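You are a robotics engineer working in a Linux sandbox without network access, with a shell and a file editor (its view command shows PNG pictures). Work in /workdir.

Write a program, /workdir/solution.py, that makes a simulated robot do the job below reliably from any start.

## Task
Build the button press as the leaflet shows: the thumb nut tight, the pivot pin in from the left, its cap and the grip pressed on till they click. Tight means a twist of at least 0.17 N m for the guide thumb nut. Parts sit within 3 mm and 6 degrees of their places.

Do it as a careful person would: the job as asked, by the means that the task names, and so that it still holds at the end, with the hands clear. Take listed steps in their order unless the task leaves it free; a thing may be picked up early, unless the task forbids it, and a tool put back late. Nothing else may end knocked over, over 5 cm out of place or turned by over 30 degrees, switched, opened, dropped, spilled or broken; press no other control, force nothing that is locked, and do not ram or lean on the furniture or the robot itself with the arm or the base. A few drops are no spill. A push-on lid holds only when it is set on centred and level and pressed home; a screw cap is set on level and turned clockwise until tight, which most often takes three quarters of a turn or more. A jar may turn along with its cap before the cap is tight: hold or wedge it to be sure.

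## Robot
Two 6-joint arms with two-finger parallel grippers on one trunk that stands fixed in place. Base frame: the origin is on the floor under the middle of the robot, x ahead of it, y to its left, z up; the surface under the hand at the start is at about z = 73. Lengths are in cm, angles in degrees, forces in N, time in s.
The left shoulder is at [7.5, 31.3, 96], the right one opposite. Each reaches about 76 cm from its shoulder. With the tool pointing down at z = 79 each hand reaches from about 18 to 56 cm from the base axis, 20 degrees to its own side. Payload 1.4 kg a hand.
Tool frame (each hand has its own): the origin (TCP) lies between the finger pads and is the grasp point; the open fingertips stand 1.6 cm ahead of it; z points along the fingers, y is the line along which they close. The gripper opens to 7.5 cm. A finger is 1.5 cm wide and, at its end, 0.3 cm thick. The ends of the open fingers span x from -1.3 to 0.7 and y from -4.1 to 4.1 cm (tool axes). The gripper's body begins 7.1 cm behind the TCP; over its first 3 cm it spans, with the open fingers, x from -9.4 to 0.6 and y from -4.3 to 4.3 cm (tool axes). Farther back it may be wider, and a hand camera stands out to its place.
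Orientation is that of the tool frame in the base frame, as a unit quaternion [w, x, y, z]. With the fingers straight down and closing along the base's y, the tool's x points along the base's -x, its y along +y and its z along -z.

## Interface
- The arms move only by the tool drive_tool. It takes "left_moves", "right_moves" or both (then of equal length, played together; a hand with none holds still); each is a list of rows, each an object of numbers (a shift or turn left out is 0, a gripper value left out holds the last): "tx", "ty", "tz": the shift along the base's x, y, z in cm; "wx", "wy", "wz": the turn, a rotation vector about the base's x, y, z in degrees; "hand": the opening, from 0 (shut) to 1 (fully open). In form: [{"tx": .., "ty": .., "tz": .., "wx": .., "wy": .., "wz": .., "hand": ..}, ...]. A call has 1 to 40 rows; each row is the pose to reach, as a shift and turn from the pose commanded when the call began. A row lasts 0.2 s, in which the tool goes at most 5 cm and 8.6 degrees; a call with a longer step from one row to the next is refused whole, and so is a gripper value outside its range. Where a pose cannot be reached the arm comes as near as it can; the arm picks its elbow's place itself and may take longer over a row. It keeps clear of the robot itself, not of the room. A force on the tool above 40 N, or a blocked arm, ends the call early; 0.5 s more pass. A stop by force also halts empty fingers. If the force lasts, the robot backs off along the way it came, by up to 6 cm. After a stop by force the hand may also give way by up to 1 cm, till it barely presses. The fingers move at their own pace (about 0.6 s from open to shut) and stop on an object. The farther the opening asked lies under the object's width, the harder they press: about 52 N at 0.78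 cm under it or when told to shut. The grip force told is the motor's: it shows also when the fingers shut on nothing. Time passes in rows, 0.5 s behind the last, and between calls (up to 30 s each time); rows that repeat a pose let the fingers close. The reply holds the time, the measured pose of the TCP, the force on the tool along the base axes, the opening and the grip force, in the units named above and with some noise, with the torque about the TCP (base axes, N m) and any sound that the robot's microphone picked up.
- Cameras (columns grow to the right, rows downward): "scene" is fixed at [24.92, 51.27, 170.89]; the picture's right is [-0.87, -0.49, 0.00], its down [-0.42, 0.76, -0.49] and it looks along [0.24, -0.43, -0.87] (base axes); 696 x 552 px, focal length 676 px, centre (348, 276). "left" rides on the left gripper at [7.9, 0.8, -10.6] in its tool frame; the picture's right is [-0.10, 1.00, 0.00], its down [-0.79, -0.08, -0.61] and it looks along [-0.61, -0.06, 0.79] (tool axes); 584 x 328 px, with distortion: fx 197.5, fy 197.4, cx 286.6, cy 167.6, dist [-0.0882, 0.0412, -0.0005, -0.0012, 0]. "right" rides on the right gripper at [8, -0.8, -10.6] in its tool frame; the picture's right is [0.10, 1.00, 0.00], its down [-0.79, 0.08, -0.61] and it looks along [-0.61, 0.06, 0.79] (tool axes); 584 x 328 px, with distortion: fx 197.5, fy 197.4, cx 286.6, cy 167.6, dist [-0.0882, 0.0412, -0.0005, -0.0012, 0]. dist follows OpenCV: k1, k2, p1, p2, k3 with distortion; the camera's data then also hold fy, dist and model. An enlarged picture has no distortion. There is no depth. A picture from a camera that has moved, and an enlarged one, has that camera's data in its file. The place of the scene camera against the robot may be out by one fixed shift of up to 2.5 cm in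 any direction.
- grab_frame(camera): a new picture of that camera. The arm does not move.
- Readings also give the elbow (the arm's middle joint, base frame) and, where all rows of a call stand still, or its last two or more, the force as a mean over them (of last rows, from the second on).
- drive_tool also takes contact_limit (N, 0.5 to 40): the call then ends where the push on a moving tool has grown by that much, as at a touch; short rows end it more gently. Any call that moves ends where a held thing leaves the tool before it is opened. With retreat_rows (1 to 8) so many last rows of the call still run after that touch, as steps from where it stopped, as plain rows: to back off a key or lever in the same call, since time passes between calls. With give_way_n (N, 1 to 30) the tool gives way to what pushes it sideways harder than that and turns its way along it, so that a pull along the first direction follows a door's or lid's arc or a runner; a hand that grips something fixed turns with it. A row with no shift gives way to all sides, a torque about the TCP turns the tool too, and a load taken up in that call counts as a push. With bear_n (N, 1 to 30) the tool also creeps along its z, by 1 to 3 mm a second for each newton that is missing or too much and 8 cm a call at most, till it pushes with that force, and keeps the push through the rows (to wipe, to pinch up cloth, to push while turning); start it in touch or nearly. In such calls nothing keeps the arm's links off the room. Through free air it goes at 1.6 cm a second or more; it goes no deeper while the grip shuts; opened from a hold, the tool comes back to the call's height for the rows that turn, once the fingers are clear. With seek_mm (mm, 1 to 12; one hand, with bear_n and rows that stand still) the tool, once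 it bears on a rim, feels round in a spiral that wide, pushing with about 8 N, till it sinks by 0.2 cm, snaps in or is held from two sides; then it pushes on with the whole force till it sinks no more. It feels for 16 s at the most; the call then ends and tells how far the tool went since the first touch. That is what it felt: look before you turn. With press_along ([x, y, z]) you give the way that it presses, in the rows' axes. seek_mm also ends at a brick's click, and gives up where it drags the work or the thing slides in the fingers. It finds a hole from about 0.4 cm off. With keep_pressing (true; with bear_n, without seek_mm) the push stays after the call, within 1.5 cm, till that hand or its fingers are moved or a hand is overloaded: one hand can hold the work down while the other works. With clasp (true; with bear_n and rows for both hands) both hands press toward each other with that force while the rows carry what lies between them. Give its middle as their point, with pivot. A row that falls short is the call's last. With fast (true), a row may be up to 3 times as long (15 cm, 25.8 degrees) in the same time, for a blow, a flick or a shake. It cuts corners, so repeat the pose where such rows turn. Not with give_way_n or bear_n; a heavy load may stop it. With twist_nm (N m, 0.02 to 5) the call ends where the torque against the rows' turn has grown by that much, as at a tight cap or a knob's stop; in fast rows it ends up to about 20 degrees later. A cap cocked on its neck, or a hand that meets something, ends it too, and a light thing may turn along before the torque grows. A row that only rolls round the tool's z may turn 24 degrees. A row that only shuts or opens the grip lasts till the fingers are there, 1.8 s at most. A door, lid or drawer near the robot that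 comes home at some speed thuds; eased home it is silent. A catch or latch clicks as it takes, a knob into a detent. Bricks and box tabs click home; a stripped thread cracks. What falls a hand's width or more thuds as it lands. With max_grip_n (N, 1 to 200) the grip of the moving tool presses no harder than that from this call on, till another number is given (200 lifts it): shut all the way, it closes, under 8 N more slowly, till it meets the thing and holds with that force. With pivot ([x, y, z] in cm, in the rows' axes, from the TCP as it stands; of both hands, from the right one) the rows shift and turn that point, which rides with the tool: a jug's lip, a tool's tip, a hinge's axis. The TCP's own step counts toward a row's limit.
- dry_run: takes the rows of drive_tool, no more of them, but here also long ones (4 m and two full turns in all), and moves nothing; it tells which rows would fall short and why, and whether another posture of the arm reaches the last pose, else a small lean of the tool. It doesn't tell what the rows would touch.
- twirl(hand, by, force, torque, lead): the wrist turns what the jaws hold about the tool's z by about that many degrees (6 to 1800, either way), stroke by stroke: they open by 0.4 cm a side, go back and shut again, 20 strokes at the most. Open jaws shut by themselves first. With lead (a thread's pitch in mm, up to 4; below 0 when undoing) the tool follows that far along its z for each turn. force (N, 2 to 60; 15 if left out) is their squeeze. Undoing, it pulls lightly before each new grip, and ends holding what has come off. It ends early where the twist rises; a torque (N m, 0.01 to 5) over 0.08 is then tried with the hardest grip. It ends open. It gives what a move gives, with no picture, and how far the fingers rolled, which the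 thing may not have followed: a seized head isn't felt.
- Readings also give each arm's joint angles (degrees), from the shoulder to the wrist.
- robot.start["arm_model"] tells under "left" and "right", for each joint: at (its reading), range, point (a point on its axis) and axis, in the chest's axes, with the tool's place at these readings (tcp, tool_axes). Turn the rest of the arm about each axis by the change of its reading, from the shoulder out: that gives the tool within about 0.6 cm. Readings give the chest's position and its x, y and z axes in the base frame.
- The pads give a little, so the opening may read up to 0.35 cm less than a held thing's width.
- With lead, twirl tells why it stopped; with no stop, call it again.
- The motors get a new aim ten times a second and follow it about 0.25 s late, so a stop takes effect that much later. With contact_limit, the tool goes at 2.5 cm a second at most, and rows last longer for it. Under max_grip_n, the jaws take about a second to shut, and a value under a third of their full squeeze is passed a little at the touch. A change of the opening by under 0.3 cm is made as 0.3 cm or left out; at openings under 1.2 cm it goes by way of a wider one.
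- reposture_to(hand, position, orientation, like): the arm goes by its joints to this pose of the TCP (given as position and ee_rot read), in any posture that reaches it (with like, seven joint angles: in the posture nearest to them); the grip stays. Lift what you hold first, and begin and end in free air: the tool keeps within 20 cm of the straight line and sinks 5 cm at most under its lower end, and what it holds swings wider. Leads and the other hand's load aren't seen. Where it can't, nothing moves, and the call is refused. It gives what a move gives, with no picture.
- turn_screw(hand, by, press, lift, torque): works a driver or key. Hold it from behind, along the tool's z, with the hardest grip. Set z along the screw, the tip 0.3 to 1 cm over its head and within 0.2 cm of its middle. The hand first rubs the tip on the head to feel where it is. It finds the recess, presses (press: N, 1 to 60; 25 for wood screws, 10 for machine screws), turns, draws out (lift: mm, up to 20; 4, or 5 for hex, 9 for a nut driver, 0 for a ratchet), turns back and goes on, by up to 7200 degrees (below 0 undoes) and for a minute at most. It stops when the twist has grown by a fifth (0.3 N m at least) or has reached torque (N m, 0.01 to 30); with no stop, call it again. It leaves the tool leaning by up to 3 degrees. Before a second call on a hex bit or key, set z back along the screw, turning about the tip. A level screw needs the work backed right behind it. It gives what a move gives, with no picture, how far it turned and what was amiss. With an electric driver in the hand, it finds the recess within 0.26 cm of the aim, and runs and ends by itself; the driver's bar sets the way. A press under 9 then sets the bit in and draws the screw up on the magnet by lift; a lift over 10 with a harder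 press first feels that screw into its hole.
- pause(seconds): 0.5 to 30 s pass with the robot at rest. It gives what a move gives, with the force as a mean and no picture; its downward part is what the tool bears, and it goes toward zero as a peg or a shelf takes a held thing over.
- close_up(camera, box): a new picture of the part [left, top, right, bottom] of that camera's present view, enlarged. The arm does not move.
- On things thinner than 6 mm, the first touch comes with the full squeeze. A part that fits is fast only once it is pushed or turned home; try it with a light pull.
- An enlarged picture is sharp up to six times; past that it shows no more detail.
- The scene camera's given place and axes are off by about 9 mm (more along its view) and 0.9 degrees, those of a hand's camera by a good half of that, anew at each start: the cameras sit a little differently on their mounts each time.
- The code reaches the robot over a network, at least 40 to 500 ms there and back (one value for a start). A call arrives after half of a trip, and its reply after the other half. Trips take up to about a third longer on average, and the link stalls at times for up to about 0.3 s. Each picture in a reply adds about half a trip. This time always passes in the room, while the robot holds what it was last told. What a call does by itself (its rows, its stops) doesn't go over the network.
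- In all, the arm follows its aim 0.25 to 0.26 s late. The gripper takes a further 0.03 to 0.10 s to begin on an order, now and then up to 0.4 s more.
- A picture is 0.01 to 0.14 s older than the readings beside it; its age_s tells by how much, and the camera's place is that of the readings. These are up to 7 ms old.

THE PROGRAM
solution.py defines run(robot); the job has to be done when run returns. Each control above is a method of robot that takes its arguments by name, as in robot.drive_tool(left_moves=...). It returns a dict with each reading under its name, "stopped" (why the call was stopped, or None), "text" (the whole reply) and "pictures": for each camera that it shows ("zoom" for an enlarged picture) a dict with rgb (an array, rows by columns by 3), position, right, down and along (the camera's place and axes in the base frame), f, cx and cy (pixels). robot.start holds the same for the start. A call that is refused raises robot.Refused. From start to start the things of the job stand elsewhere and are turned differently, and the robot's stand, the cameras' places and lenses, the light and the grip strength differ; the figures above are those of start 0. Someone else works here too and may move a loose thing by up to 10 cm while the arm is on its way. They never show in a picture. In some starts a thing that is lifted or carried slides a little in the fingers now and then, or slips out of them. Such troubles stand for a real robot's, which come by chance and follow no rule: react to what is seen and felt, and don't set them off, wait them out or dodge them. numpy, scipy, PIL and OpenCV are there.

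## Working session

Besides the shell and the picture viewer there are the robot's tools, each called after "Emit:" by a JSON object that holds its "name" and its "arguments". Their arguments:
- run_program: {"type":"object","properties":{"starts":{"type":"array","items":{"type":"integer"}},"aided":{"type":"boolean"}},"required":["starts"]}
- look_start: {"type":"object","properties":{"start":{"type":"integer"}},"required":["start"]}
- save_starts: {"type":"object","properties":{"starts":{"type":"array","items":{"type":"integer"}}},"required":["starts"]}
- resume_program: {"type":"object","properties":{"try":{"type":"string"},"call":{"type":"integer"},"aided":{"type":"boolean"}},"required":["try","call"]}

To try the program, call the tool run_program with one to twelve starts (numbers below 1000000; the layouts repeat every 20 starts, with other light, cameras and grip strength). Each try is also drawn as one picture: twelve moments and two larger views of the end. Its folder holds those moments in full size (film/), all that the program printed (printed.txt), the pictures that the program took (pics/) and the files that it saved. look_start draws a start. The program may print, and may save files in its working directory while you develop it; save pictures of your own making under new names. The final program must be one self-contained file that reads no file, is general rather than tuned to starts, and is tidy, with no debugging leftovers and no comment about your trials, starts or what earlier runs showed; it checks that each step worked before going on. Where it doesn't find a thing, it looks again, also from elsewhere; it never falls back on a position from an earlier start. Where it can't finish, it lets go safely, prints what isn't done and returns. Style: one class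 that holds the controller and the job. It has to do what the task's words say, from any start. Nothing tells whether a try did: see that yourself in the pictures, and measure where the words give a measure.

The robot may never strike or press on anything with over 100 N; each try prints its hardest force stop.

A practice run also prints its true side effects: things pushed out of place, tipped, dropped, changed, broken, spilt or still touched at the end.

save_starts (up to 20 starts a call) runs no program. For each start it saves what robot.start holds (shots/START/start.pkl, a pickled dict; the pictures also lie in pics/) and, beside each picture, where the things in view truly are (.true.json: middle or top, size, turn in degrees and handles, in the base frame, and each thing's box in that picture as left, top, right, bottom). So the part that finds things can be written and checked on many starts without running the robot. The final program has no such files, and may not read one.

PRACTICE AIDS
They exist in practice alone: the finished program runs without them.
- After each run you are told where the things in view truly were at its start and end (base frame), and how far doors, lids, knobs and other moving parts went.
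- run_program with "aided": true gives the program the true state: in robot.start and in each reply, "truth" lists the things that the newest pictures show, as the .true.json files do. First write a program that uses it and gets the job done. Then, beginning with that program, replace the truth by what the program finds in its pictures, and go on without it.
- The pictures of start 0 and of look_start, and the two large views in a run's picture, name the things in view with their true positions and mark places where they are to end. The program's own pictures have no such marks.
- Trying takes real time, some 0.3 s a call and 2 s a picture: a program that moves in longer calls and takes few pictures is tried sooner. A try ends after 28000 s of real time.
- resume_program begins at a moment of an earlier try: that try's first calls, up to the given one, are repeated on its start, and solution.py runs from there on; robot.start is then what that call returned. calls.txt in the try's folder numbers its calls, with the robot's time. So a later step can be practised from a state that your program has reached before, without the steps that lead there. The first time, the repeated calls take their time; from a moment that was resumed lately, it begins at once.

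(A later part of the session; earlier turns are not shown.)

```bash
cd /workdir; sed -n 280,380p src/d_core.py
```

```text
        boxes = [box_of((-2.5, .7), (-wide - .8, wide + .8), (-1.4, 1.6)), box_of((-6, .7), (-wide - 2, wide + 2), (-4, -1.4)),
                 box_of((-9.4, .7), (-max(4.3, wide + 3.3), max(4.3, wide + 3.3)), (-10.1, -4)), post(3.4, (-21, -10), -4.4),
                 box_of((7.3, 10.1), (.8 * side - 1.4, .8 * side + 1.4), (-13.1, -10.3)), box_of((-1, 8), (-1, 1), (-13, -11.8))]
        knots = arm_balls(hand, q)[[0, 5, 6, 11, 12, 13]]
        return boxes_at(forward(hand, q), boxes) + [bar(*link) for link in zip(knots, knots[1:], (4.5, 6, 5.3, 3.6, 3.6))]

    def obstacles(self, hand, without=()):
        """Boxes around all that this hand must not touch."""
        boxes = [box_of((0, 120), (-120, 120), (50, self.level())), *TRUNK, *self.fixtures]
        if 'frame' not in without and self.frame_anchor is not None:
            boxes += boxes_at(self.frame(), FRAME_BOXES)
        if 'arm' not in without:
            boxes += self.arm_boxes(OTHER[hand])
        for name in [*self.seated, *self.loose]:
            if name not in without:
                boxes += boxes_at(self.place_of(name), PARTS[name].boxes)
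        return boxes

    def unknown(self):
        """The room that things not yet found may take."""
        return [box_of((0, 120), (-120, 120), (50, self.level() + TALLEST))] if self.missing() else []

    def load_balls(self, hand):
        """Balls along the part that a hand holds."""
        if hand not in self.held:
            return np.zeros((0, 5))
        rows = []
        for box in boxes_at(self.in_hand(hand), PARTS[self.held[hand][0]].boxes):
            radius = box.half.min()
            spans = [np.linspace(radius - half, half - radius, 1 + int(2 * half / max(radius, 1)) * (half > radius)) for half in box.half]
            rows += [(*p, radius, .3) for p in apply(box.pose, np.stack(np.meshgrid(*spans), -1).reshape(-1, 3))]
        return np.array(rows)

    def room(self, hand, q, gap, boxes, loaded=False):
        """Spare room at joint angles: as a share of what is ample for close work, and in cm."""
        balls = hand_balls(hand, gap)
        camera = len(balls) - 1
        if loaded:
            balls = np.r_[balls, self.load_balls(hand)]
        links, points = arm_balls(hand, q), apply(forward(hand, q), balls[:, :3])
        spare = distance(np.concatenate([points, links[..., 3:, :]], -2), boxes) - np.r_[balls[:, 3], [LINK_RADIUS] * 11]
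        share = (spare / np.r_[balls[:, 4], [1.5] * 11]).min(-1)
        to_forearm = np.linalg.norm(links[..., 6:12, :] - points[..., camera, None, :], axis=-1).min(-1) - 6
        upper = links[..., 5:6, :] - links[..., :1, :]
        points = points - links[..., :1, :]
        points -= upper * np.clip((points * upper).sum(-1, keepdims=True) / UPPER_ARM ** 2, 0, 1)
        to_upper_arm = (np.linalg.norm(points, axis=-1) - balls[:, 3]).min(-1) - LINK_RADIUS
        return np.min([share, to_forearm, to_upper_arm / 1.5], 0), np.min([spare.min(-1), 7 * to_forearm, to_upper_arm], 0)

    def spare_angle(self, hand, q):
        q = q - self.offsets(hand)
        return np.minimum(np.minimum(q - LOWEST, HIGHEST - q).min(-1), (q[..., 2] - ELBOW_BEND - 18) / 2)

    def reach(self, hand, T):
        """Joint angles for true tool poses, and the degrees that are spare."""
        q, spare = joints_for(hand, T)
        return q, np.where(spare < -10, spare, self.spare_angle(hand, q))

    def way_out(self, hand, q, gap, boxes):
        """A short straight way from close work to free air."""
        T = forward(hand, q)
        share, cm = self.room(hand, q, gap, boxes, True)
        if cm > 2:
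            return q[None]
        back = -T[:3, 2]
        flat = unit(back * [1, 1, 0])
        ways = unit([back, Z, back + Z, flat + .3 * Z, flat, back + .6 * T[:3, 0], back - .6 * T[:3, 0], -X + .3 * Z, -X + Z])
        qs, spare = self.reach(hand, shift(ways[:, None] * np.arange(15)[:, None]) @ T)
        shares, cms = self.room(hand, qs, gap, boxes, True)
        good = np.minimum.accumulate(np.minimum(spare - min(1, spare[0, 0]), shares - min(.1, share - .2)), 1) >= 0
        worth = np.where(good, np.minimum(cms, 2.2) + np.minimum.accumulate(np.minimum(shares, 1), 1) - .03 * np.arange(15), -99)
        way, steps = np.unravel_index(worth.argmax(), worth.shape)
        return qs[way, :steps + 1]

    def route(self, hand, start, goal, gap, boxes):
        """Corners of a way through free air between two postures, found by trees that grow from both ends."""
        ends = np.array([start, goal])
        worlds = [(world, self.room(hand, ends, gap, world, True)[1]) for world in (boxes, self.unknown()) if world]
        margin = 3.

        def inland(qs):
            """How far a load is from where it could fall off the table."""
            x, y = forward(hand, qs)[:, :2, 3].T
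            return np.minimum(x - TABLE_FRONT - 3, 50 - np.abs(y)) * (hand in self.held)

        def advance(a, b):
            """The farthest posture on the straight way from a to b up to which there is room."""
            qs = np.linspace(a, b, 3 + int(np.abs((b - a) * SWEEP).sum() / 3.5))
            for first in range(1, len(qs), 12):
                part = qs[first:first + 12]
                gain = margin ** 2 / 120 * np.abs(part[:, None] - ends).max(2) - .25
                free = np.all([self.room(hand, part, gap, world, True)[1] > np.minimum(margin, (at_ends + gain).min(1))
                               for world, at_ends in worlds], 0) & (inland(part) > min(0, inland(ends).min()) - 1)
                if not free.all():
                    return qs[max(first + free.argmin() - 2, 0)]
            return b

        def straightened(way):
            for last in range(len(way) - 1, 0, -1):
                if last == 1 or advance(way[0], way[last]) is way[last]:
                    return way[:1] + straightened(way[last:])
```

```bash
cd /workdir; cat src/e_find.py
```

```text
    # ------------------------------------------------------------ finding things

    def overviews(self, near=None):
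        """Whole views of the table: the scene camera's first, then the hands' of what has been seen the least."""
        area = WORK_AREA + Z
        unseen = np.ones(len(area)) if near is None else np.exp(-nearest(area, near) / 12)
        view = self.look('scene')
        for _ in range(8):
            yield view
            solids = self.cover(view['name'], [*self.loose, *([] if view['name'] == 'scene' else ['arms'])])['solids']
            unseen = unseen * np.where(self.open_to(view, area, solids), .03, 1)
            solids, choices = self.cover('scene', [*self.loose, *self.seated, 'arms'])['solids'], []
            for point in self.random.choice(area, 14, p=unseen / unseen.sum()):
                hand = 'left' if point[1] > self.random.normal() * 12 else 'right'
                for q in self.viewpoints(hand, point, (28, 42), 300, ['arm'])[:6]:
                    guess = dict(self.lens_of(hand), camera=forward(hand, q) @ self.mount(hand))
                    choices.append((unseen @ self.open_to(guess, area, solids), hand, q))
            if choices:
                _, hand, q = max(choices, key=lambda choice: choice[0])
                self.clear_of(hand, q)
                self.travel(hand, q, FULL_GAP)
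                view = self.look(hand)

    def lens_of(self, name):
        lens = self.lens[name]
        return dict(name=name, f=lens['f'], centre=np.array([lens['cx'], lens['cy']]), size=np.array(lens['rgb'].shape[1::-1]))

    @staticmethod
    def open_to(view, points, solids):
        """Which points a view shows well."""
        eye = view['camera'][:3, 3]
        good = in_view(view, points, 25) & (np.linalg.norm(points - eye, axis=1) < view['f'] / 4.2)
        if view['name'] in SIDE:
            good &= project(view, points)[:, 1] < .62 * view['size'][1]
        good[good] = ~hidden(points[good], eye, solids, 1.5)
        return good

    def patches(self, view, tint, height):
        """The middles of the largest patches of a tint that a view shows, taken to be that high over the table."""
        mask = cv2.morphologyEx(np.uint8(tints(view['rgb'], view['white'])[tint]), cv2.MORPH_OPEN, np.ones((5, 5)))
        _, _, stats, middles = cv2.connectedComponentsWithStats(mask)
        points = on_level(view, middles[1 + np.argsort(-stats[1:, 4])], self.level() + height)
        return points[on_table(points)]

    def spot_frame(self, view):
        """The frame's pose as a view shows it and a closer view of it, or None."""
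        view = self.covered(view, 'frame', *self.seated)
        for centre in self.patches(view, 'green', 9)[:2]:
            poses = pose(turn(2, np.arange(0, 360, 8)), centre - 9 * Z) @ shift(-1.5, -5.5, 0)
            match = search(FRAME_SHAPE, poses, view, 5, trust_of(1, 1, .1, .5, .5, 6), (0, 4, 8), True, tries=8)
            near = self.covered(self.look(view['name'], apply(match.pose, (1, 4, 10)), 18), 'frame', *self.seated)
            match = search(FRAME_SHAPE, [match.pose], near, 1, trust_of(1, 1, .3, 1, 1, 4), (0, 4, 8), True, 3)
            if match.score > LIKELY and match.count > 200:
                return match.pose, near

    def find_frame(self):
        for view in self.overviews():
            T, near = self.spot_frame(view) or (None, None)
            if T is None:
                continue
            if self.frame_anchor is None:
                self.frame_anchor = pose(turn(2, heading(T[:3, 0])), [*T[:2, 3], TABLE])
            else:
                self.unsettle_frame(2, 5, T)
            if self.see_frame(near, 2.):
                return
        raise Trouble('the frame is nowhere to be seen')

    def fixtures_in(self, view):
        """The large things beyond the work that a view shows, such as the leaflet's stand, as tall boxes."""
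        xs, ys = np.arange(58., 96), np.arange(-84., 84)
        grid = np.stack([*np.meshgrid(xs, ys), np.full((len(ys), len(xs)), self.level())], -1)
        busy = cv2.remap(clutter(view, .5 * scale_of(view)), np.float32(project(view, grid)), None, cv2.INTER_LINEAR) > BUSY
        busy &= ~hidden(grid.reshape(-1, 3), view['camera'][:3, 3], self.cover(view['name'])['solids'], 2.).reshape(busy.shape)
        busy = cv2.morphologyEx(np.uint8(busy), cv2.MORPH_CLOSE, np.ones((3, 3)))
        _, labels, stats, _ = cv2.connectedComponentsWithStats(cv2.morphologyEx(busy, cv2.MORPH_OPEN, np.ones((4, 4))))
        strips = ((stats[:, 4] > 140)[labels] & (labels > 0)).reshape(-1, 6, len(xs)).any(1)
        fronts = grey_opening(np.where(strips.any(1), xs[strips.argmax(1)], 120), 3)
        return [box_of((x - 1, 130), (y - 1.5, y + 6.5), (TABLE, TABLE + 27)) for x, y in zip(fronts, ys[::6]) if x < 120]

    def see_surroundings(self):
        """Finds the table's front edge and the large things on it."""
        view, edge = self.covered(self.look('scene')), join(wire([(0, -60, 0), (0, 45, 0)], 1.))
        lines = [fit(edge, shift(x, 0, self.level()), view, trust_of(1, .01, .01, .01, .01, 1), (3, 2, 1)) for x in range(18, 33)]
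        self.front = max([18] + [line.pose[0, 3] for line in lines if line.score > .4])
        self.fixtures = self.fixtures_in(view)

    def hints(self, view, near):
        """Points at which a view shows something small that is not known yet: the plainest first, or the nearest to some points."""
        view, scale = self.covered(view, *([] if near is None else ['frame'])), scale_of(view)
        busy = clutter(view, .7 * scale)
        peaks = np.argwhere((busy == cv2.dilate(busy, np.ones((int(2.5 * scale) | 1,) * 2))) & (busy > BUSY))
        points = on_level(view, peaks[:, ::-1], self.level() + 1)
        depth = -distance(points, self.fixtures_in(view))
        rank = -busy[tuple(peaks.T)] if near is None else nearest(points, near) / 100
        order = np.argsort((depth > 0) + rank)
        sharp = np.linalg.norm(points - view['camera'][:3, 3], axis=1) < view['f'] / 3.6
        points = points[order][(on_table(points, 0 if near is None else 6) & (depth < 7) & sharp & (points[:, 0] > self.front))[order]]
        return points[~hidden(points, view['camera'][:3, 3], view['cover']['solids'], .5)]

    def ground(self, view, point):
        """The height of what a thing rests on where a view shows the point."""
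        for x, y, (_, top) in (ARM, PLATE, WOOD):
            local = apply(inverse(self.frame()), on_level(view, project(view, point), self.level() + top + 1))
            if x[0] < local[0] < x[1] and y[0] < local[1] < y[1]:
                return self.level() + top
        return self.level()

    def match_at(self, name, view, point, rests):
        """The worth and the pose of the best match of a part that rests in one of these ways where a view shows the point."""
        part, middle, fits = PARTS[name], middle_of(name), []
        for rest in rests:
            centre = on_level(view, project(view, point), apply(rest, middle)[2])
            yaws = [0] if is_round(name, rest) else np.arange(0, 180 if name == 'block' else 360, 12 - size_of(name) // 3)
            poses = shift(centre * [1, 1, 0]) @ pose(turn(2, yaws)) @ rest
            trust = level_trust(rest, 1, .01 if len(yaws) == 1 else 8)
            match = search(part.shape, poses, view, .5 * size_of(name) + 1, trust, middle, True, 3, 3 if len(yaws) == 1 else 6)
            matches = [match] + [search(part.shape, [swung(match.pose, core_of(name).mean(0), half + a) for a in (0, -4, 4)], view,
                                        1.5, trust, middle, True) for half in (0, 180) if len(yaws) > 1 and match.score > .3]
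            fits += [(self.worth(name, match, view) * self.credit(name, match, view), levelled(rest, match.pose)) for match in matches]
        return max(fits, key=lambda found: found[0])

    def credit(self, name, match, view):
        """How far a new match is believed: less if much of it is hidden, if it stands in a pattern or borrows the frame's edges."""
        part, T = PARTS[name], match.pose
        if match.score < .3:
            return 0.
        whole = len(outline(part.shape, T, dict(view, cover=NOTHING), -999))
        if name in IN_BLOCK and T[2, 2] > .9:
            return min(1, 2 * match.count / whole)
        crowd = crowding(view, apply(T, corners_of(part.boxes)), self.level())
        borrowed = shared_edges(view, part.shape, T, FRAME_SHAPE, self.frame())
        return min(1, 1.25 * match.count / whole) * min(1, 1.15 - 2.5 * crowd) * min(1, 1.1 - borrowed)

    def worth(self, name, match, view):
        """A match's score: less if its colour is wrong or it sticks in the frame, more for the coil, which never fits closely."""
        core = apply(match.pose, core_of(name))
        tint = max(tint_share(view, core, TINT.get(name, 'grey')), .5 * tint_share(view, core, 'grey') * (name == 'cap'))
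        inside = distance(apply(match.pose, [box.pose[:3, 3] for box in PARTS[name].boxes] + [(0, -15, 1)] * (name == 'lever')),
                          boxes_at(self.frame(), FRAME_BOXES)).min() < 0
        return match.score * min(1, tint / .6, match.count / 40, 1 - .5 * inside) * (1.25 if name == 'spring' else 1)

    def identify(self, camera, points, rests, on_frame=False):
        """Looks closely at points and takes note of the things there; rests tells how each that is sought may rest."""
        eye, found = self.camera(camera)[:3, 3], []
        for point in points:
            sure = {name: T for name, (worth, T) in self.sort_out(found).items() if worth > SURE}
            if len(sure) == len(rests):
                break
            if any(hidden(point[None], eye, moved(T, PARTS[name].shape)['solids'], .6)[0] for name, T in sure.items()):
                continue
            near = self.covered(self.look(camera, point, 12 if {'lever', 'block'} & set(rests) - set(sure) else 8))
            column, row = project(near, point).astype(int)
            reach = int(3.5 * near['f'] / np.linalg.norm(point - eye))
            shown = tints(near['rgb'][max(row - reach, 0):row + reach, max(column - reach, 0):column + reach], near['white'])
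            ground = shift(0, 0, self.ground(near, point) if on_frame else self.level())
            found += [(*self.match_at(name, near, point, ground @ rests[name]), name) for name in rests
                      if shown[TINT.get(name, 'grey')].sum() > .02 * reach ** 2]
        for name, (worth, self.loose[name]) in self.sort_out(found).items():
            if name != 'block' and (on_frame or camera in SIDE or worth < .55):
                self.unsure.append(name)
                self.faint.add(name)

    def sort_out(self, found):
        """Of matches (worth, pose, name), the best likely one of each thing such that no two overlap."""
        chosen, taken = {}, [box for name, T in self.loose.items() if name != 'block' for box in boxes_at(T, PARTS[name].boxes)]
        for worth, T, name in sorted(found, key=lambda entry: -entry[0] * size_of(entry[2]) ** .15):
            refuted = any(other == name and np.linalg.norm(point - T[:3, 3]) < 1.5 for other, point in self.refuted)
            if worth > LIKELY and name not in chosen and not refuted and T[0, 3] > self.front and distance(apply(T, core_of(name)), taken).min() > .1:
                chosen[name] = worth, T
                taken += boxes_at(T, PARTS[name].boxes)
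        return chosen

    def missing(self):
        known = [*self.loose, *self.seated, *(name for name, _ in self.held.values())]
        return [name for name in PARTS if name not in known]

    def whereabouts(self, any_way):
        """Where the missing things were last seen, if they may lie in any way."""
        return [self.last_seen.get(name, WORK_AREA.mean(0)) for name in self.missing()] if any_way else None

    def seek(self, view, near=None):
        """Takes note of the missing things that a view shows: as they are laid out, or lying in any way near some points."""
        camera, eye = view['name'], view['camera'][:3, 3]
        if 'block' in self.missing():
            points = self.patches(view, 'yellow', 2)
            points = points[~hidden(points, eye, self.cover(camera)['solids'], .5)]
            self.identify(camera, points[:5], dict(block=RESTS['block'][:1]))
        standing = {name: [shift(0, 0, rise)] for name, rise in IN_BLOCK.items() if name in self.missing()}
        if standing and 'block' in self.loose:
            holes = apply(self.loose['block'], BLOCK_HOLES)
            self.identify(camera, holes[in_view(view, holes)], standing)
        rests = {name: RESTS[name][:1 if near is None else None] for name in self.missing()
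                 if name != 'block' and (near is not None or name not in IN_BLOCK)}
        if rests:
            self.identify(camera, self.hints(view, near)[:20 + 3 * len(rests)], rests, near is not None)

    def shows(self, view, name):
        """Whether a loose thing's place is open to a view."""
        points = apply(self.loose[name], core_of(name))
        points = points[points[:, 2] >= np.median(points[:, 2])]
        solids = self.cover(view['name'], [name, 'block', *IN_BLOCK])['solids']
        return (in_view(view, points, 10) & ~hidden(points, view['camera'][:3, 3], solids, .8)).mean() > .8

    def glance(self, view):
        """Checks the loose things that a view shows, and forgets those that are gone."""
        for name in [name for name in self.loose if self.shows(view, name)]:
            T = self.loose[name]
            seen = self.see_loose(name, T, self.look(view['name'], apply(T, middle_of(name)), 3 + .6 * size_of(name)), 1.5)
            if seen is not None:
                self.loose[name] = levelled(T, seen)
            elif name not in self.faint:
                self.forget(name)

    def forget(self, name):
        """Takes note that a thing is not where it was."""
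        self.last_seen[name] = apply(self.place_of(name), middle_of(name))
        self.held = {hand: load for hand, load in self.held.items() if load[0] != name}
        self.fast.discard(name)
        self.focus_on(None)
        for places in (self.loose, self.seated):
            places.pop(name, None)

    def refute(self, name):
        """Takes note that what looked like a part is something else."""
        self.refuted.append((name, self.loose.pop(name)[:3, 3]))

    def check_frame(self):
        """Makes sure of the frame's place, and finds it anew if it has been moved."""
        if not self.see_frame(self.look('scene', apply(self.frame(), (1, 4, 10)), 18), 2.):
            self.find_frame()

    def survey(self):
        """Makes sure of the places of the frame and of all loose things."""
        self.park_both()
        self.check_frame()
        self.glance(self.look('scene'))
        for any_way in (False, True)[set(self.missing()) <= set(self.last_seen):]:
            for view in self.overviews(self.whereabouts(any_way)) if self.missing() else ():
                self.seek(view, self.whereabouts(any_way))
                if view['name'] == 'scene' and not any_way and set(self.missing()) & set(ALIKE):
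                    self.unsure += [name for name in ALIKE if name in self.loose and name not in self.unsure]
                while self.unsure:
                    self.inspect_loose(self.unsure.pop(), any_way)
                if not self.missing():
                    break
        self.refuted = []
        if self.missing():
            raise Trouble(f'the {self.missing()[0]} is nowhere to be seen')

    def view_from_near(self, point, marks, without=()):
        """Puts a hand where its camera sees a point, and most marks, obliquely from near; returns the hand."""
        solids, choices = self.cover('scene', [*without, 'arms'])['solids'], []
        for distances, hand in product(((17, 32), (30, 48)), SIDE):
            for q in self.viewpoints(hand, point, distances, 700, ['arm'])[:50] if len(choices) < 20 or distances[0] < 20 else ():
                eye = (forward(hand, q) @ self.mount(hand))[:3, 3]
                cost = 4 * hidden(marks, eye, solids, .4).mean() + abs(angle(eye - point, Z) - 50) / 50 + np.linalg.norm(eye - point) / 20
                choices.append((cost + np.abs(q - self.joints(hand)).max() / 200 + self.random.random() / 5, hand, q))
        if not choices:
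            raise Trouble('there is no room to look from near')
        _, hand, q = min(choices, key=lambda choice: choice[0])
        self.clear_of(hand, q)
        self.travel(hand, q, FULL_GAP)
        return hand

    def inspect_loose(self, name, any_way):
        """Makes sure from near that a part is there, that it is not a missing one of like size, and which way up it lies."""
        T = self.loose[name]
        point = apply(T, middle_of(name))
        try:
            hand = self.view_from_near(point, apply(T, core_of(name))[-32:], [name, 'block'])
        except Trouble:
            return self.refute(name)
        view = self.covered(self.look(hand, point, 3.5 + .6 * size_of(name)), name)
        ground = shift(0, 0, self.ground(view, point))
        rests = {other: list(ground @ RESTS[other][:None if any_way else 1]) for other in ALIKE
                 if other in self.missing() and name in ALIKE}
        as_found = [shift(point * [-1, -1, 0]) @ T] * (not any_way or name in IN_BLOCK)
        rests[name] = as_found + list(ground @ RESTS[name]) * any_way
        worth, seen, best = max(((*self.match_at(other, view, point, rests[other]), other) for other in rests), key=lambda found: found[0])
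        if worth < LIKELY or best != name:
            self.refute(name)
        if worth > LIKELY:
            self.loose[best] = seen
```

```bash
cd /workdir; sed -n 1,270p src/f_parts.py
```

```text
    # ------------------------------------------------------------ planning grasps

    def costs(self, hand, name, T, grasps, seating, slack=0., skew=0):
        """For each grasp: the cost of taking the part at T or of leaving it there; infinite where it can't be done."""
        part, width = PARTS[name], width_of(name, grasps.reshape(-1, 4, 4)[0])
        if seating:
            rises = [T @ shift(0, 0, RELEASE.get(name, 0.)), T @ shift(0, 0, part.depth + .5)]
        else:
            rises = shift(np.outer([0, LIFT.get(name, 1.5)], Z)) @ askew(name, T, skew)
        tools = np.array([rises[0] @ grasps, rises[1] @ grasps, rises[0] @ grasps @ shift(0, 0, -2 if seating else -4)])
        q, spare = self.reach(hand, tools)
        spare = spare.min(0) + 3 * slack
        cost = np.where(spare > (3 if seating else 5), 2 * np.clip(1 - spare / 16, 0, 1) ** 2 + np.abs(q[0, ..., 4]) / 300, np.inf)
        if not seating and not slack:
            roll = np.abs(tools[0, ..., 2, 1])
            cost += np.where(roll < .17, 20 * np.maximum(roll - .09, 0), np.inf)
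        boxes, wide = self.obstacles(hand, [name, 'arm']), width + 1 if seating else opening(width, skew)
        for stage, gap in enumerate((wide, width, wide)):
            left = np.isfinite(cost)
            if left.any():
                share = self.room(hand, q[stage][left], gap, boxes)[0]
                cost[left] += np.where(share > -slack, 1.5 * (1 - np.minimum(share, 1)) ** 2, np.inf)
        left = np.isfinite(cost)
        mark = apply(rises[1], .3 * Z) if seating else apply(T, middle_of(name))
        eyes = (tools[1 if seating else 2][left] @ self.mount(hand))[:, :3, 3]
        crossing = SIDE[hand] * (T[1, 3] - apply(tools[0][left], -WRIST_TO_TOOL)[:, 1])
        cost[left] += hidden(eyes, mark, moved(self.frame(), FRAME_SHAPE)['solids']) + seating * np.clip(crossing / 20, 0, 1)
        return cost + self.dislike(hand, tools[0])

    def dislike(self, hand, tools):
        """How much tool poses are like those in which this hand has failed at the present step."""
        return sum(np.clip(3 * (tools[..., :3, :3] * T[:3, :3]).sum((-1, -2)) - 7.5, 0, 1)
                   * (np.linalg.norm(tools[..., :3, 3] - T[:3, 3], axis=-1) < 8) for T in self.failed[hand])

    def options(self, hand, name, T, grasps, seating=False, skew=0):
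        """The least cost of each kind of these grasps at T, and the grasp that has it."""
        cost = self.costs(hand, name, T, grasps, seating, skew=skew)
        best = np.arange(len(grasps)), cost.argmin(1)
        return cost[best], grasps[best]

    @staticmethod
    def liking(name):
        """What each kind of grasp costs by itself; the grip must not hide the rod from the hand's own camera."""
        tilts = np.repeat(TILTS, len(GRASPS[name]) // len(TILTS))
        if name == 'grip':
            return np.clip((48 - np.abs(tilts - 37)) / 5, 0, 6)
        return np.abs(tilts - TILT.get(name, 25)) / 60

    def seating_costs(self, hand, name):
        return self.options(hand, name, self.frame() @ PARTS[name].seat, GRASPS[name], True)[0] + self.liking(name)

    def spots(self, name, rests, keep_off=()):
        """Free places on the table where a part may be set down in these ways, as its poses, and the room around them."""
        grid = np.array([(x, y, self.level()) for x in range(33, 62, 3) for y in range(-58, 41, 3)], float)
        boxes = self.obstacles('left', [name, 'arm'])[1:] + list(keep_off)
        rests = [pose(turn(2, heading(self.frame()[:3, 0]) + a)) @ rest for rest in rests
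                 for a in ([0] if is_round(name, rest) else REST_TURNS.get(name, range(0, 360, 45)))]
        places = np.array([shift(grid) @ rest for rest in rests]).reshape(-1, 4, 4)
        points = apply(places, corners_of(PARTS[name].boxes))
        free = np.minimum(distance(points, boxes).min(1), 1 + points[..., 0].min(1) - TABLE_FRONT)
        return places[free > 3.5], free[free > 3.5]

    def plan(self, name, detour=DETOUR, keep_off=None):
        """The first leg of the best way to a part's seat; with keep_off, only to a handy place outside those boxes."""
        hands = SEATED_BY.get(name, SIDE)
        seats = {hand: self.seating_costs(hand, name) if keep_off is None else self.liking(name) for hand in hands}
        takes = [(hand, GRASPS[name], 0, *self.options(hand, name, self.loose[name], GRASPS[name])) for hand in SIDE]
        legs = [Leg((cost + seats[hand]).min(), hand, grasps[(cost + seats[hand]).argmin()], 0, None)
                for hand, _, _, cost, grasps in takes if hand in hands and keep_off is None]
        best = min(legs, key=lambda leg: leg.cost, default=NO_LEG)
        ways = RESTS[name][:1 if PARTS[name].spins else None]
        for rests in (ways[:1], ways):
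            best = self.best_leg(name, best, detour, takes, seats, self.spots(name, rests, keep_off or ()), 10)
            if np.isfinite(best.cost):
                return best
        axes = GRASPS[name][:, 0, :3, 2]
        seats = {hand: np.minimum(seat, 3 + (seat + angle(axes[:, None], axes) / 25).min(1)) for hand, seat in seats.items()}
        best = self.best_leg(name, best, 0, self.makeshifts(name), seats, self.spots(name, ways, keep_off or ()), None)
        if np.isfinite(best.cost):
            return best
        if name in self.faint:
            self.refute(name)
        raise Trouble(f'there is no way to take the {name}')

    def makeshifts(self, name):
        """The best ways to take a loose part when it may also be held crosswise, or turn between the fingers."""
        takes = []
        for hand, table, skew in product(SIDE, [GRASPS[name], *makeshift_tables(name)], range(-45, 46, 15)):
            width = width_of(name, table[0, 0])
            if abs(skew) < 55 - 7 * width:
                cost, grasps = self.options(hand, name, self.loose[name], table, skew=skew)
                takes.append((hand, table, skew, cost + abs(skew) * (1 + width) / 40, grasps))
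        return sorted((take for take in takes if np.isfinite(take[3]).any()), key=lambda take: take[3].min())[:4]

    def best_leg(self, name, best, detour, takes, seats, spots, count):
        """The best leg so far, or a better one to one of the spots, from which the part can be taken on to its seat.

        A take is a hand, a table of grasps, a skew and its options; count is how many kinds of grasp are weighed."""
        takes = [take for take in takes if np.isfinite(take[3]).any()]
        ends = [(hand, GRASPS[name], seat) for hand, seat in seats.items() if np.isfinite(seat).any()]
        starts = [(hand, table, cost) for hand, table, _, cost, _ in takes]
        if not starts or not ends:
            return best
        least = detour + sum(min(cost.min() for *_, cost in choices) for choices in (starts, ends))
        if best.cost < least + .7:
            return best
        places, free = (values[::1 + len(values) // 1500 // 2 * 2] for values in spots)
        ranks = sum(np.min([self.reach_hints(places, *choice, count) for choice in choices], 0) for choices in (starts, ends))
        ranks += nearest(places[:, :3, 3], [self.loose[name][:3, 3]]) / 60 - free / 9 + self.random.random(len(free))
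        for tried, place in enumerate(places[np.argsort(ranks)][:40]):
            if best.cost < least + .7 + .1 * tried:
                break
            onward = min(self.best_grasp(name, place, *end, count)[0] for end in ends)
            for hand, table, skew, take, grasps in takes if np.isfinite(onward) else ():
                cost, kind, grasp = self.best_grasp(name, place, hand, table, take, count)
                if detour + cost + onward < best.cost:
                    best = Leg(detour + cost + onward, hand, grasps[kind], skew, place @ grasp @ inverse(grasps[kind]))
        return best

    def best_grasp(self, name, place, hand, table, other_end, count):
        """The best grasp at a place on the table, given what each kind of grasp costs at the leg's other end."""
        kinds = np.argsort(other_end)[:np.isfinite(other_end).sum()][:count]
        cost, grasps = self.options(hand, name, place, table[kinds])
        best = (cost + other_end[kinds]).argmin()
        return cost[best] + other_end[kinds[best]], kinds[best], grasps[best]

    def reach_hints(self, places, hand, table, other_end, count):
        """A quick guess, by reach alone, of the cost of the best grasp at each place."""
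        hints = np.full(len(places), 99.)
        for kind in np.argsort(other_end)[:np.isfinite(other_end).sum()][:count]:
            grasps = table[kind, ::2]
            closing, pointing = (places[:, 2, :3] @ grasps[:, :3, axis].T for axis in (1, 2))
            i, j = np.nonzero((np.abs(closing) < .2) & (pointing < -.62))
            spare = self.reach(hand, places[i] @ grasps[j])[1]
            np.minimum.at(hints, i, other_end[kind] + np.clip(2 - spare / 10, 0, 9) ** 2)
        return hints

    # ------------------------------------------------------------ taking a part

    def see_loose(self, name, T, view, reach, rises=(0,)):
        """A loose part's pose as a view shows it within reach of T, or None."""
        middle, upright, view = middle_of(name), is_round(name, T), self.covered(view, name)
        guesses = [shift(0, 0, rise) @ swung(T, middle, a) for a in ((0,) if upright or reach < 1 else (0, -8, 8)) for rise in rises]
        match = search(PARTS[name].shape, guesses, view, reach, level_trust(T, 1, .01 if upright else 8), middle, True, tries=3 + len(guesses))
        return match.pose if self.worth(name, match, view) > .33 else None

    def see_held(self, hand, camera=None):
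        """Corrects the estimates from a view of the held part; tells whether it is seen, or None if it is out of sight."""
        name, camera = self.held[hand][0], camera or hand
        part, T = PARTS[name], self.load(hand)
        ends = apply(T, [(0, 0, 0), np.array(part.hold) + Z])
        view = self.covered(self.look(camera, ends.mean(0), 1.8 + np.linalg.norm(ends[1] - ends[0]) / 2), name)
        shown = len(outline(part.shape, T, view))
        if shown < 35:
            return None
        pinch, closing, best = apply(T, np.array(part.hold) + .7 * Z), self.tool(hand)[:3, 1], None
        for turns, cm, degrees, enough in (([0], .2, 2.5, .3), ([0, -7, 7, -15, 15, -25, 25], .5, 4, .4)):
            trust = np.linalg.inv(self.slip(hand, cm, degrees) + np.diag([.1, .1, .1, .3, .3, .3]) ** 2)
            guesses = pose(rotation(np.outer(turns, closing)), pinch) @ shift(-pinch) @ T
            match = search(part.shape, guesses, view, 2.5 * cm, trust, part.hold, tries=3 + len(turns))
            if match.count > .6 * shown and match.score > max(enough, best.score + .08 if best else 0):
                best = match
            if match.score > .42:
                break
        for _ in range(2 if best else 0):
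            if self.learn_part(view, best, lambda state: self.load(hand, state)):
                return True
            if best.score < .42:
                break
            self.unsettle_load(hand, .5, 10)
        return False

    def clear_of(self, hand, q):
        """Parks the other arm if it is near that posture of this one."""
        if self.room(hand, q, FULL_GAP, self.arm_boxes(OTHER[hand]))[1] < 3.5:
            self.park(OTHER[hand])

    def take(self, hand, name, grasp, skew=0):
        """Takes a loose part; returns False if it is not where it was thought to be."""
        place, width = self.loose[name], width_of(name, grasp)
        gap = opening(width, skew)
        q = self.reach(hand, askew(name, place, skew) @ grasp @ shift(0, 0, -4))[0]
        self.clear_of(hand, q)
        self.travel(hand, q, gap)
        for back, reach, rises in ((1.8, 2., (0, -.5, .5)), (0, .6, (0,))):
            view = self.look(hand, apply(place, middle_of(name)), 1.5 + back / 2 + size_of(name) / 2)
            seen = self.see_loose(name, place, view, reach, rises)
            if seen is None and back and self.shows(view, name):
                self.forget(name)
                return False
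            place = place if seen is None else seen
            self.loose[name] = levelled(self.loose[name], place)
            T = askew(name, place, skew) @ grasp
            if self.reach(hand, T)[1] < -3:
                return False
            self.slide(hand, T @ shift(0, 0, -back), 1.)
            self.settle(hand, T @ shift(0, 0, -back), (0, 0, 1), within=.25 if back else .12, tries=3)
        self.set_gap(hand, 0, max_grip_n=SQUEEZE.get(name, 200))
        if not -.45 < self.gap[hand] - width < .25 + abs(skew) / 15:
            self.set_gap(hand, gap)
            return False
        del self.loose[name]
        self.note_load(hand, name, askew(name, place, skew * (self.gap[hand] < width + .25)))
        self.slide(hand, shift(0, 0, LIFT.get(name, 1.5) + .5) @ self.tool(hand), .6, free=False)
        self.check_load(hand)
        self.see_held(hand)
        return True

    def fitting(self, hand, T, seating):
        """The pose T, turned about the part's axis so that it suits the present grasp; None if no turn does."""
        name = self.held[hand][0]
        spins = pose(turn(2, np.arange(-180, 180, 5.) if PARTS[name].spins is None else [0]))
        cost = self.costs(hand, name, T, spins @ inverse(self.in_hand(hand)), seating, .7)
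        return T @ spins[cost.argmin()] if np.isfinite(cost.min()) else None

    def carry(self, hand, T):
        """Takes the held part to a pose in free air."""
        q = self.reach(hand, T @ inverse(self.in_hand(hand)))[0]
        self.clear_of(hand, q)
        self.travel(hand, q)
        self.check_load(hand)
        self.unsettle_load(hand, .06, .7)

    def let_go(self, hand):
        """Takes the load off the arm and opens the fingers; returns where the part is left."""
        self.check_load(hand)
        T = self.load(hand)
        self.follow(hand, self.joints(hand)[None], free=False)
        self.set_gap(hand, self.gap[hand] + 1.35)
        del self.held[hand]
        return T

    def set_down(self, hand, place=None, keep_off=()):
        """Sets the held part down at a place on the table, or else at the nearest free one."""
        name = self.held[hand][0]
        places = self.spots(name, RESTS[name], keep_off)[0]
        near = self.place_of(name) if place is None else place
        laid_out = np.abs(places[:, 2, 2] - RESTS[name][0][2, 2]) < .1
        places = places[np.argsort(np.linalg.norm(places[:, :3, 3] - near[:3, 3], axis=1) - 25 * laid_out)][:300]
        fits = (self.fitting(hand, T, False) for T in ([] if place is None else [place]) + list(places))
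        place = next((T for T in fits if T is not None), None)
        if place is None:
            return self.lay_down(hand)
        self.put_on_table(hand, place)

    def put_on_table(self, hand, place):
        name = self.held[hand][0]
        self.carry(hand, shift(0, 0, 1.5) @ place)
        self.see_held(hand)
        tools = shift(np.outer([1.1, .7, .4, .1, -.1, -.3, -.3, -.3], Z)) @ place @ inverse(self.in_hand(hand))
        self.push(hand, tools, (0, 0, 0), np.outer([0, 0, 0, .5, 1, 1.5, 2, 2], -Z))
        self.loose[name] = levelled(place, self.let_go(hand))
        self.faint.discard(name)
        self.slide(hand, self.tool(hand) @ shift(0, 0, -3), .8)

    def leaning_places(self, hand, name, grasp):
        """Where a hand can lean a part on the table so that it settles as nearly as may be the way it was laid out.

        Returns the degrees that will still be missing, and the place."""
        leans = np.array(list(product(range(-60, 61, 15), range(-40, 51, 10))))
        turns = turn(0, leans[:, 0]) @ tool_axes(0, leans[:, 1]) @ grasp[:3, :3].T
        ups = settled(name, turns[:, 2])
        missing = angle(np.abs(ups) if name == 'lever' else ups, RESTS[name][0][2, :3])
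        width = width_of(name, grasp)
        points = np.r_[corners_of(PARTS[name].boxes), apply(grasp, hand_balls(hand, width)[:8, :3])]
        for i in np.argsort(missing + angle(turns[:, 2], ups) / 2 + np.linalg.norm(leans, axis=1) / 4)[:25]:
            rest = pose(turns[i], -(points @ turns[i, 2]).min() * Z)
            places, free = self.spots(name, pose(turn(2, [0, 180])) @ rest)
            q, spare = self.reach(hand, places @ grasp)
            worth = np.minimum(spare, 15) + 2 * free - nearest(places[:, :3, 3], [HANDY * [1, SIDE[hand], 1]]) / 2 - 99 * (spare < 4)
```

```bash
cd /workdir; sed -n 270,530p src/f_parts.py
```

```text
            worth = np.minimum(spare, 15) + 2 * free - nearest(places[:, :3, 3], [HANDY * [1, SIDE[hand], 1]]) / 2 - 99 * (spare < 4)
            for j in np.argsort(-worth)[:min(20, (spare > 4).sum())]:
                if self.room(hand, q[j], width, self.obstacles(hand, [name, 'arm']))[0] > -1:
                    return missing[i], places[j]
        return np.inf, None

    def lay_down(self, hand):
        """Lets the held part settle on a free place from an attitude in which it will not stay."""
        name = self.held[hand][0]
        place = self.leaning_places(hand, name, inverse(self.in_hand(hand)))[1]
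        if place is None:
            raise Trouble(f'there is no place to set the {name} down')
        self.put_on_table(hand, place)
        self.forget(name)

    def tumble(self, name):
        """Takes a flat part that lies the wrong way up, and leans it over so far that it settles a better way."""
        legs = []
        for hand, _, skew, cost, grasps in self.makeshifts(name):
            kinds = np.flatnonzero(cost < cost.min() + 2)
            for kind in {cost.argmin(), *(kinds[(self.loose[name] @ grasps[kinds])[:, 2, 0].argsort()[[0, -1]]])}:
                missing, place = self.leaning_places(hand, name, grasps[kind])
                legs.append(Leg(cost[kind] + missing / 20, hand, grasps[kind], skew, place))
        best = min(legs, key=lambda leg: leg.cost, default=NO_LEG)
        if not np.isfinite(best.cost):
            raise Trouble(f'there is no way to turn the {name} over')
        if self.take(best.hand, name, best.grasp, best.skew):
            self.lay_down(best.hand)

    def fetch(self, name):
        """Gets a part into a hand that can seat it; returns the hand and the seat, turned to suit the grasp."""
        if name in self.seated:
            return self.retake(name)
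        detour = DETOUR
        for _ in range(8):
            if name not in self.loose:
                self.survey()
            if PARTS[name].spins and self.loose[name][2, 2] < .9:
                self.tumble(name)
                continue
            _, hand, grasp, skew, place = self.plan(name, detour)
            if not self.take(hand, name, grasp, skew):
                self.failed[hand].append(self.tool(hand))
                self.survey()
                continue
            seat = self.fitting(hand, self.frame() @ PARTS[name].seat, True) if place is None else None
            if seat is not None:
                return hand, inverse(self.frame()) @ seat
            self.set_down(hand, place)
            detour *= 2
        raise Trouble(f'the {name} could not be taken')

    def retake(self, name):
        """Draws a part that is amiss at its seat out again; returns the hand and the seat."""
        part, plans = PARTS[name], []
        for hand in SEATED_BY.get(name, SIDE):
            cost, grasps = self.options(hand, name, self.place_of(name), GRASPS[name], True)
            cost += self.liking(name)
            plans.append((cost.min(), hand, self.seated[name] @ grasps[cost.argmin()]))
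        cost, hand, grasp = min(plans, key=lambda plan: plan[0])
        if not np.isfinite(cost):
            raise Trouble(f'there is no way to take the {name} again')
        self.go_over(hand, grasp, part.width + 1.4, 2.5)
        self.close_on(hand, grasp, part.width, SQUEEZE.get(name, 200))
        self.note_load(hand, name, self.frame() @ self.seated.pop(name))
        self.withdraw(hand)
        return hand, part.seat

    # ------------------------------------------------------------ bringing a part to its seat

    def over_seat(self, hand, seat, height):
        """The tool pose that has the held part that high over a seat (given in the frame's axes)."""
        return self.work() @ seat @ shift(0, 0, height) @ inverse(self.in_hand(hand))

    def off_seat(self, hand, seat):
        """The held part's shift and turn from a seat, in the seat's axes."""
        return between(self.work() @ seat, self.load(hand))

    def sight(self, hand, seat, height):
        """Looks at the frame, the held part and the part in focus with each hand's camera that has them in view.

        Tells whether all that should be seen was seen."""
        self.check_load(hand)
        point = apply(self.work() @ seat, (0, 0, height))
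        radius = 7 + 5 * (self.held[hand][0] == 'lever') + max(distance(point, boxes_at(self.frame(), FRAME_BOXES)) - 2, 0)
        frames, parts, bases = [], [], []
        for camera in (hand, OTHER[hand]):
            ray = apply(inverse(self.camera(camera)), point)
            if camera == hand or np.abs(ray[:2]).max() < .8 * ray[2] < 30:
                frames.append(self.look_at_frame(camera, point, radius))
                if frames[-1] or camera == hand:
                    parts.append(self.see_held(hand, camera))
                if frames[-1] and self.focus:
                    bases.append(self.see_focus(camera, point, 4.5))
        if not any(frames):
            raise Lost('the frame is not where it was')
        return all(any(seen) or False not in seen for seen in (parts, bases))

    def approach(self, hand, seat, height):
        """Carries the held part over its seat and has the other hand watch."""
        self.carry(hand, self.work() @ seat @ shift(0, 0, height + 1))
        self.watch_seat(hand, seat, height)

    def watch_seat(self, hand, seat, height, anew=False):
        rises = [.2, .6, 1.1, .8 + PARTS[self.held[hand][0]].hold[2] / 2] + [-1] * bool(self.focus)
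        marks = apply(self.work() @ seat, np.outer(np.add(height, rises), Z))
        self.watch(hand, marks[1], marks, anew)

    def align(self, hand, seat, height, within):
        """Brings the held part over a seat by sight."""
        name, misses = self.held[hand][0], 0
        for look in range(5):
            before = self.off_seat(hand, seat)
            if not self.sight(hand, seat, height):
                misses += 1
                if misses > 2 or self.gripping(OTHER[hand]):
                    raise Trouble(f'the {name} or its place is not seen')
                self.watch_seat(hand, seat, height, True)
                continue
            off, T = self.off_seat(hand, seat), self.over_seat(hand, seat, height)
            if self.reach(hand, T)[1] < -1:
                raise Trouble(f'the {hand} hand cannot reach the place of the {name}')
            far = np.linalg.norm(off[:3] - height * Z) > .5 or np.linalg.norm(off[3:]) > 3
            if far:
                self.slide(hand, T, .5)
            self.settle(hand, T, self.in_hand(hand)[:3, 3], (self.work() @ seat)[:3, 2], within)
            if np.linalg.norm(off[:3] - before[:3]) < .25 and (look or not far):
                return

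    def stroke(self, hand, seat, keys):
        """Traces keys from a seat with the held part, which may touch something; returns how far off the seat it ends."""
        self.trace(hand, self.work() @ seat, self.in_hand(hand), keys)
        self.check_load(hand)
        self.unsettle_load(hand, .04, .7)
        self.unsettle_focus(.5)
        return self.off_seat(hand, seat)

    def leanings(self, hand, seat, height):
        """Directions across the seat in which there is room to lean the held part, the surest first."""
        name = self.held[hand][0]
        ahead = heading(inverse(self.in_hand(hand))[:3, 2])
        ways = turn(2, ahead + np.array([90, -90, 180, 135, -135, 0]))[..., 0]
        leans = np.c_[0 * ways + height * Z, np.cross(Z, ways) * ENTRY[name][1]]
        q, spare = self.reach(hand, nudge(self.work() @ seat, leans) @ inverse(self.in_hand(hand)))
        share = np.minimum(self.room(hand, q, self.gap[hand], self.obstacles(hand))[0], spare / 4)
        return ways[np.argsort(-np.minimum(share, .3), kind='stable')[:max(2, (share > 0).sum())]]

    def lean_in(self, hand, seat, mouth, way):
        """Leaning, the held part dips into its seat's mouth, is pushed against the wall and comes upright."""
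        back, lean = ENTRY[self.held[hand][0]]
        self.stroke(hand, seat, [np.r_[rows, (mouth + height) * Z - way * back * behind, np.cross(Z, way) * lean * share, way * push - press * Z]
                                 for rows, behind, height, share, push, press in [
                                     (3, 1, .5, 1, 0, 0), (4, 1, 0, 1, 0, 3), (1, 1, 0, 1, 0, 4), (4, 0, -.1, 1, 1.8, 4),
                                     (1, 0, -.1, 1, 1.8, 4), (6, 0, -.1, -.2, 1, 4), (2, 0, -.2, 0, 0, 3)]])

    def rock(self, hand, seat, newtons=4., twist=0.):
        """Wobbles the held part about its leading end while it is pushed along its seat's axis."""
        height = self.off_seat(hand, seat)[2] - .1
        keys = [np.r_[1, 0, 0, height, 2.5 * np.cos(a), 2.5 * np.sin(a), twist * np.sin(a / 2), 0, 0, -newtons]
                for a in np.arange(12) * np.pi / 3]
        return self.stroke(hand, seat, keys + [np.r_[2, 0, 0, height, 0, 0, 0, 0, 0, -newtons]])

    def enter(self, hand, seat, mouth, tries=9):
        """Feels the held part into its seat's mouth: straight at first, and leaning if that fails."""
        name = self.held[hand][0]
        deep = mouth - ENTERED.get(name, .4)
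        for attempt in range(tries):
            self.align(hand, seat, mouth + .3, .06)
            if attempt and attempt % 2 == 0:
                ways = self.leanings(hand, seat, mouth)
                self.lean_in(hand, seat, mouth, ways[(attempt // 2 - 1) % len(ways)])
            else:
                aim, axis = seat @ shift(self.random.normal(size=3) * [.1, .1, 0] * (attempt > 1)), (self.work() @ seat)[:3, 2]
                self.correct(hand, self.over_seat(hand, aim, mouth - .15), self.in_hand(hand)[:3, 3], axis, force=-axis)
            off = self.off_seat(hand, seat)
            for least in (-.2, .1, .2):
                if deep < off[2] < mouth - least and np.hypot(*off[:2]) < .6:
                    off = self.rock(hand, seat, twist=3 * (name == 'guide'))
            if off[2] <= deep and np.hypot(*off[:2]) < .45:
                return
            self.slide(hand, self.over_seat(hand, seat @ shift(off[:3] * [1, 1, 0]), mouth + .7), .4, free=False)
            if attempt % 3 == 2 and not self.gripping(OTHER[hand]):
                self.watch_seat(hand, seat, mouth, True)
        raise Trouble(f'the {name} does not go in')

    def lower(self, hand, seat, height, tries=3, newtons=3., twist=0.):
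        """Pushes the held part along its seat's axis by stages, rocking it where it sticks; tells whether it got to the height."""
        off, stuck = self.off_seat(hand, seat), 0
        while off[2] > height + .15 and stuck < tries:
            before, goal = off[2], max(height, off[2] - .9)
            off = self.stroke(hand, seat, [np.r_[rows, off[:2] * .5, goal, 0, 0, 0, 0, 0, -newtons] for rows in (3, 1)])
            if off[2] > max(goal + .15, before - .3):
                stuck += 1
                off = self.rock(hand, seat, newtons + stuck, twist) if stuck < tries else off
        return off[2] < height + .3

    # ------------------------------------------------------------ pressing a part home with both hands

    def strength(self, hand, q, way):
        """The force with which a hand can push that way before its aim leads it too far."""
        lead = give(hand, q, PINCH, 30 * way)
        return 30 * MOST_LEAD / np.abs(lead).max() if self.spare_angle(hand, q + lead) > -1 else 0.

    def grasp_worth(self, hand, grasps, gap, without, way=None, enough=20):
        """For tool poses in the frame's axes: how well the hand gets there and pushes that way; 0 where it can't."""
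        q, spare = self.reach(hand, np.array([self.frame() @ grasps @ shift(0, 0, -back) for back in (0, 2.5)]))
        able, worth = np.flatnonzero((spare.min(0) > 3) & (np.abs(q[0, :, 4]) < 72)), np.zeros(len(grasps))
        for i, room in zip(able, self.room(hand, q[:, able], gap, self.obstacles(hand, without))[0].min(0) if len(able) else ()):
            if room > -.1:
                force = enough if way is None else min(self.strength(hand, q[0, i], way), enough)
                worth[i] = force + 6 * min(room, 1) + min(spare[:, i].min(), 12) / 4 + self.random.random()
        return worth * .9 ** self.dislike(hand, self.frame() @ grasps)

    @staticmethod
    def best_of(worths, grasps):
        hand = max(worths, key=lambda hand: worths[hand].max())
        if worths[hand].max() < 12:
            raise Trouble('no hand can take hold of the press')
        return hand, grasps[worths[hand].argmax()]

    def go_over(self, hand, grasp, gap, back, alone=True):
        """Brings a hand to back cm short of a tool pose in the frame's axes, and looks at the frame from there."""
        q = self.reach(hand, self.frame() @ grasp @ shift(0, 0, -back))[0]
        if alone:
            self.clear_of(hand, q)
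        self.travel(hand, q, gap)
        if not self.look_at_frame(hand, apply(self.frame() @ grasp, PINCH), 10, .5):
            self.check_frame()

    def close_on(self, hand, grasp, width, squeeze=200):
        self.slide(hand, self.frame() @ grasp, .7)
        self.settle(hand, self.frame() @ grasp, PINCH, within=.1)
        self.set_gap(hand, 0, max_grip_n=squeeze)
        if abs(self.gap[hand] - width) > .5:
            raise Trouble(f'the {hand} hand did not get hold')

    def brace(self, hand, name, way, enough):
        """Closes a hand on a seated part, in a posture from which it can push that way."""
        part = PARTS[name]
        grasps = part.seat @ GRASPS[name].reshape(-1, 4, 4)
        grasp = self.best_of({hand: self.grasp_worth(hand, grasps, part.width + 1.2, [name], way, enough)}, grasps)[1]
        self.go_over(hand, grasp, part.width + 1.4, 2.5, False)
        self.close_on(hand, grasp, part.width)

    def press(self, hand, way, helper, counter, share, levels):
        """One hand pushes ever harder, and the other with a share of that the counter way, till it snaps."""
        starts = {arm: self.tool(arm) for arm in SIDE}
        most = self.strength(helper, self.joints(helper), counter)
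        for level in levels:
            forces = level * np.array([.2, .45, .7, .9, 1, 1, 1, .75, .5, .25, 0, 0])
            holds = np.clip(share(np.maximum(forces, np.roll(forces, -1) * (forces > 0))), 0, most)
            self.drive({hand: self.pushing(hand, starts[hand], PINCH, np.outer(forces, way)),
                        helper: self.pushing(helper, starts[helper], PINCH, np.outer(holds, counter))})
            if self.snapped() or max(np.linalg.norm((self.tool(arm) - starts[arm])[:3, 3]) for arm in SIDE) > 2.5:
                break

    def snapped(self):
        return 'snap' in self.heard or 'click' in self.heard
```

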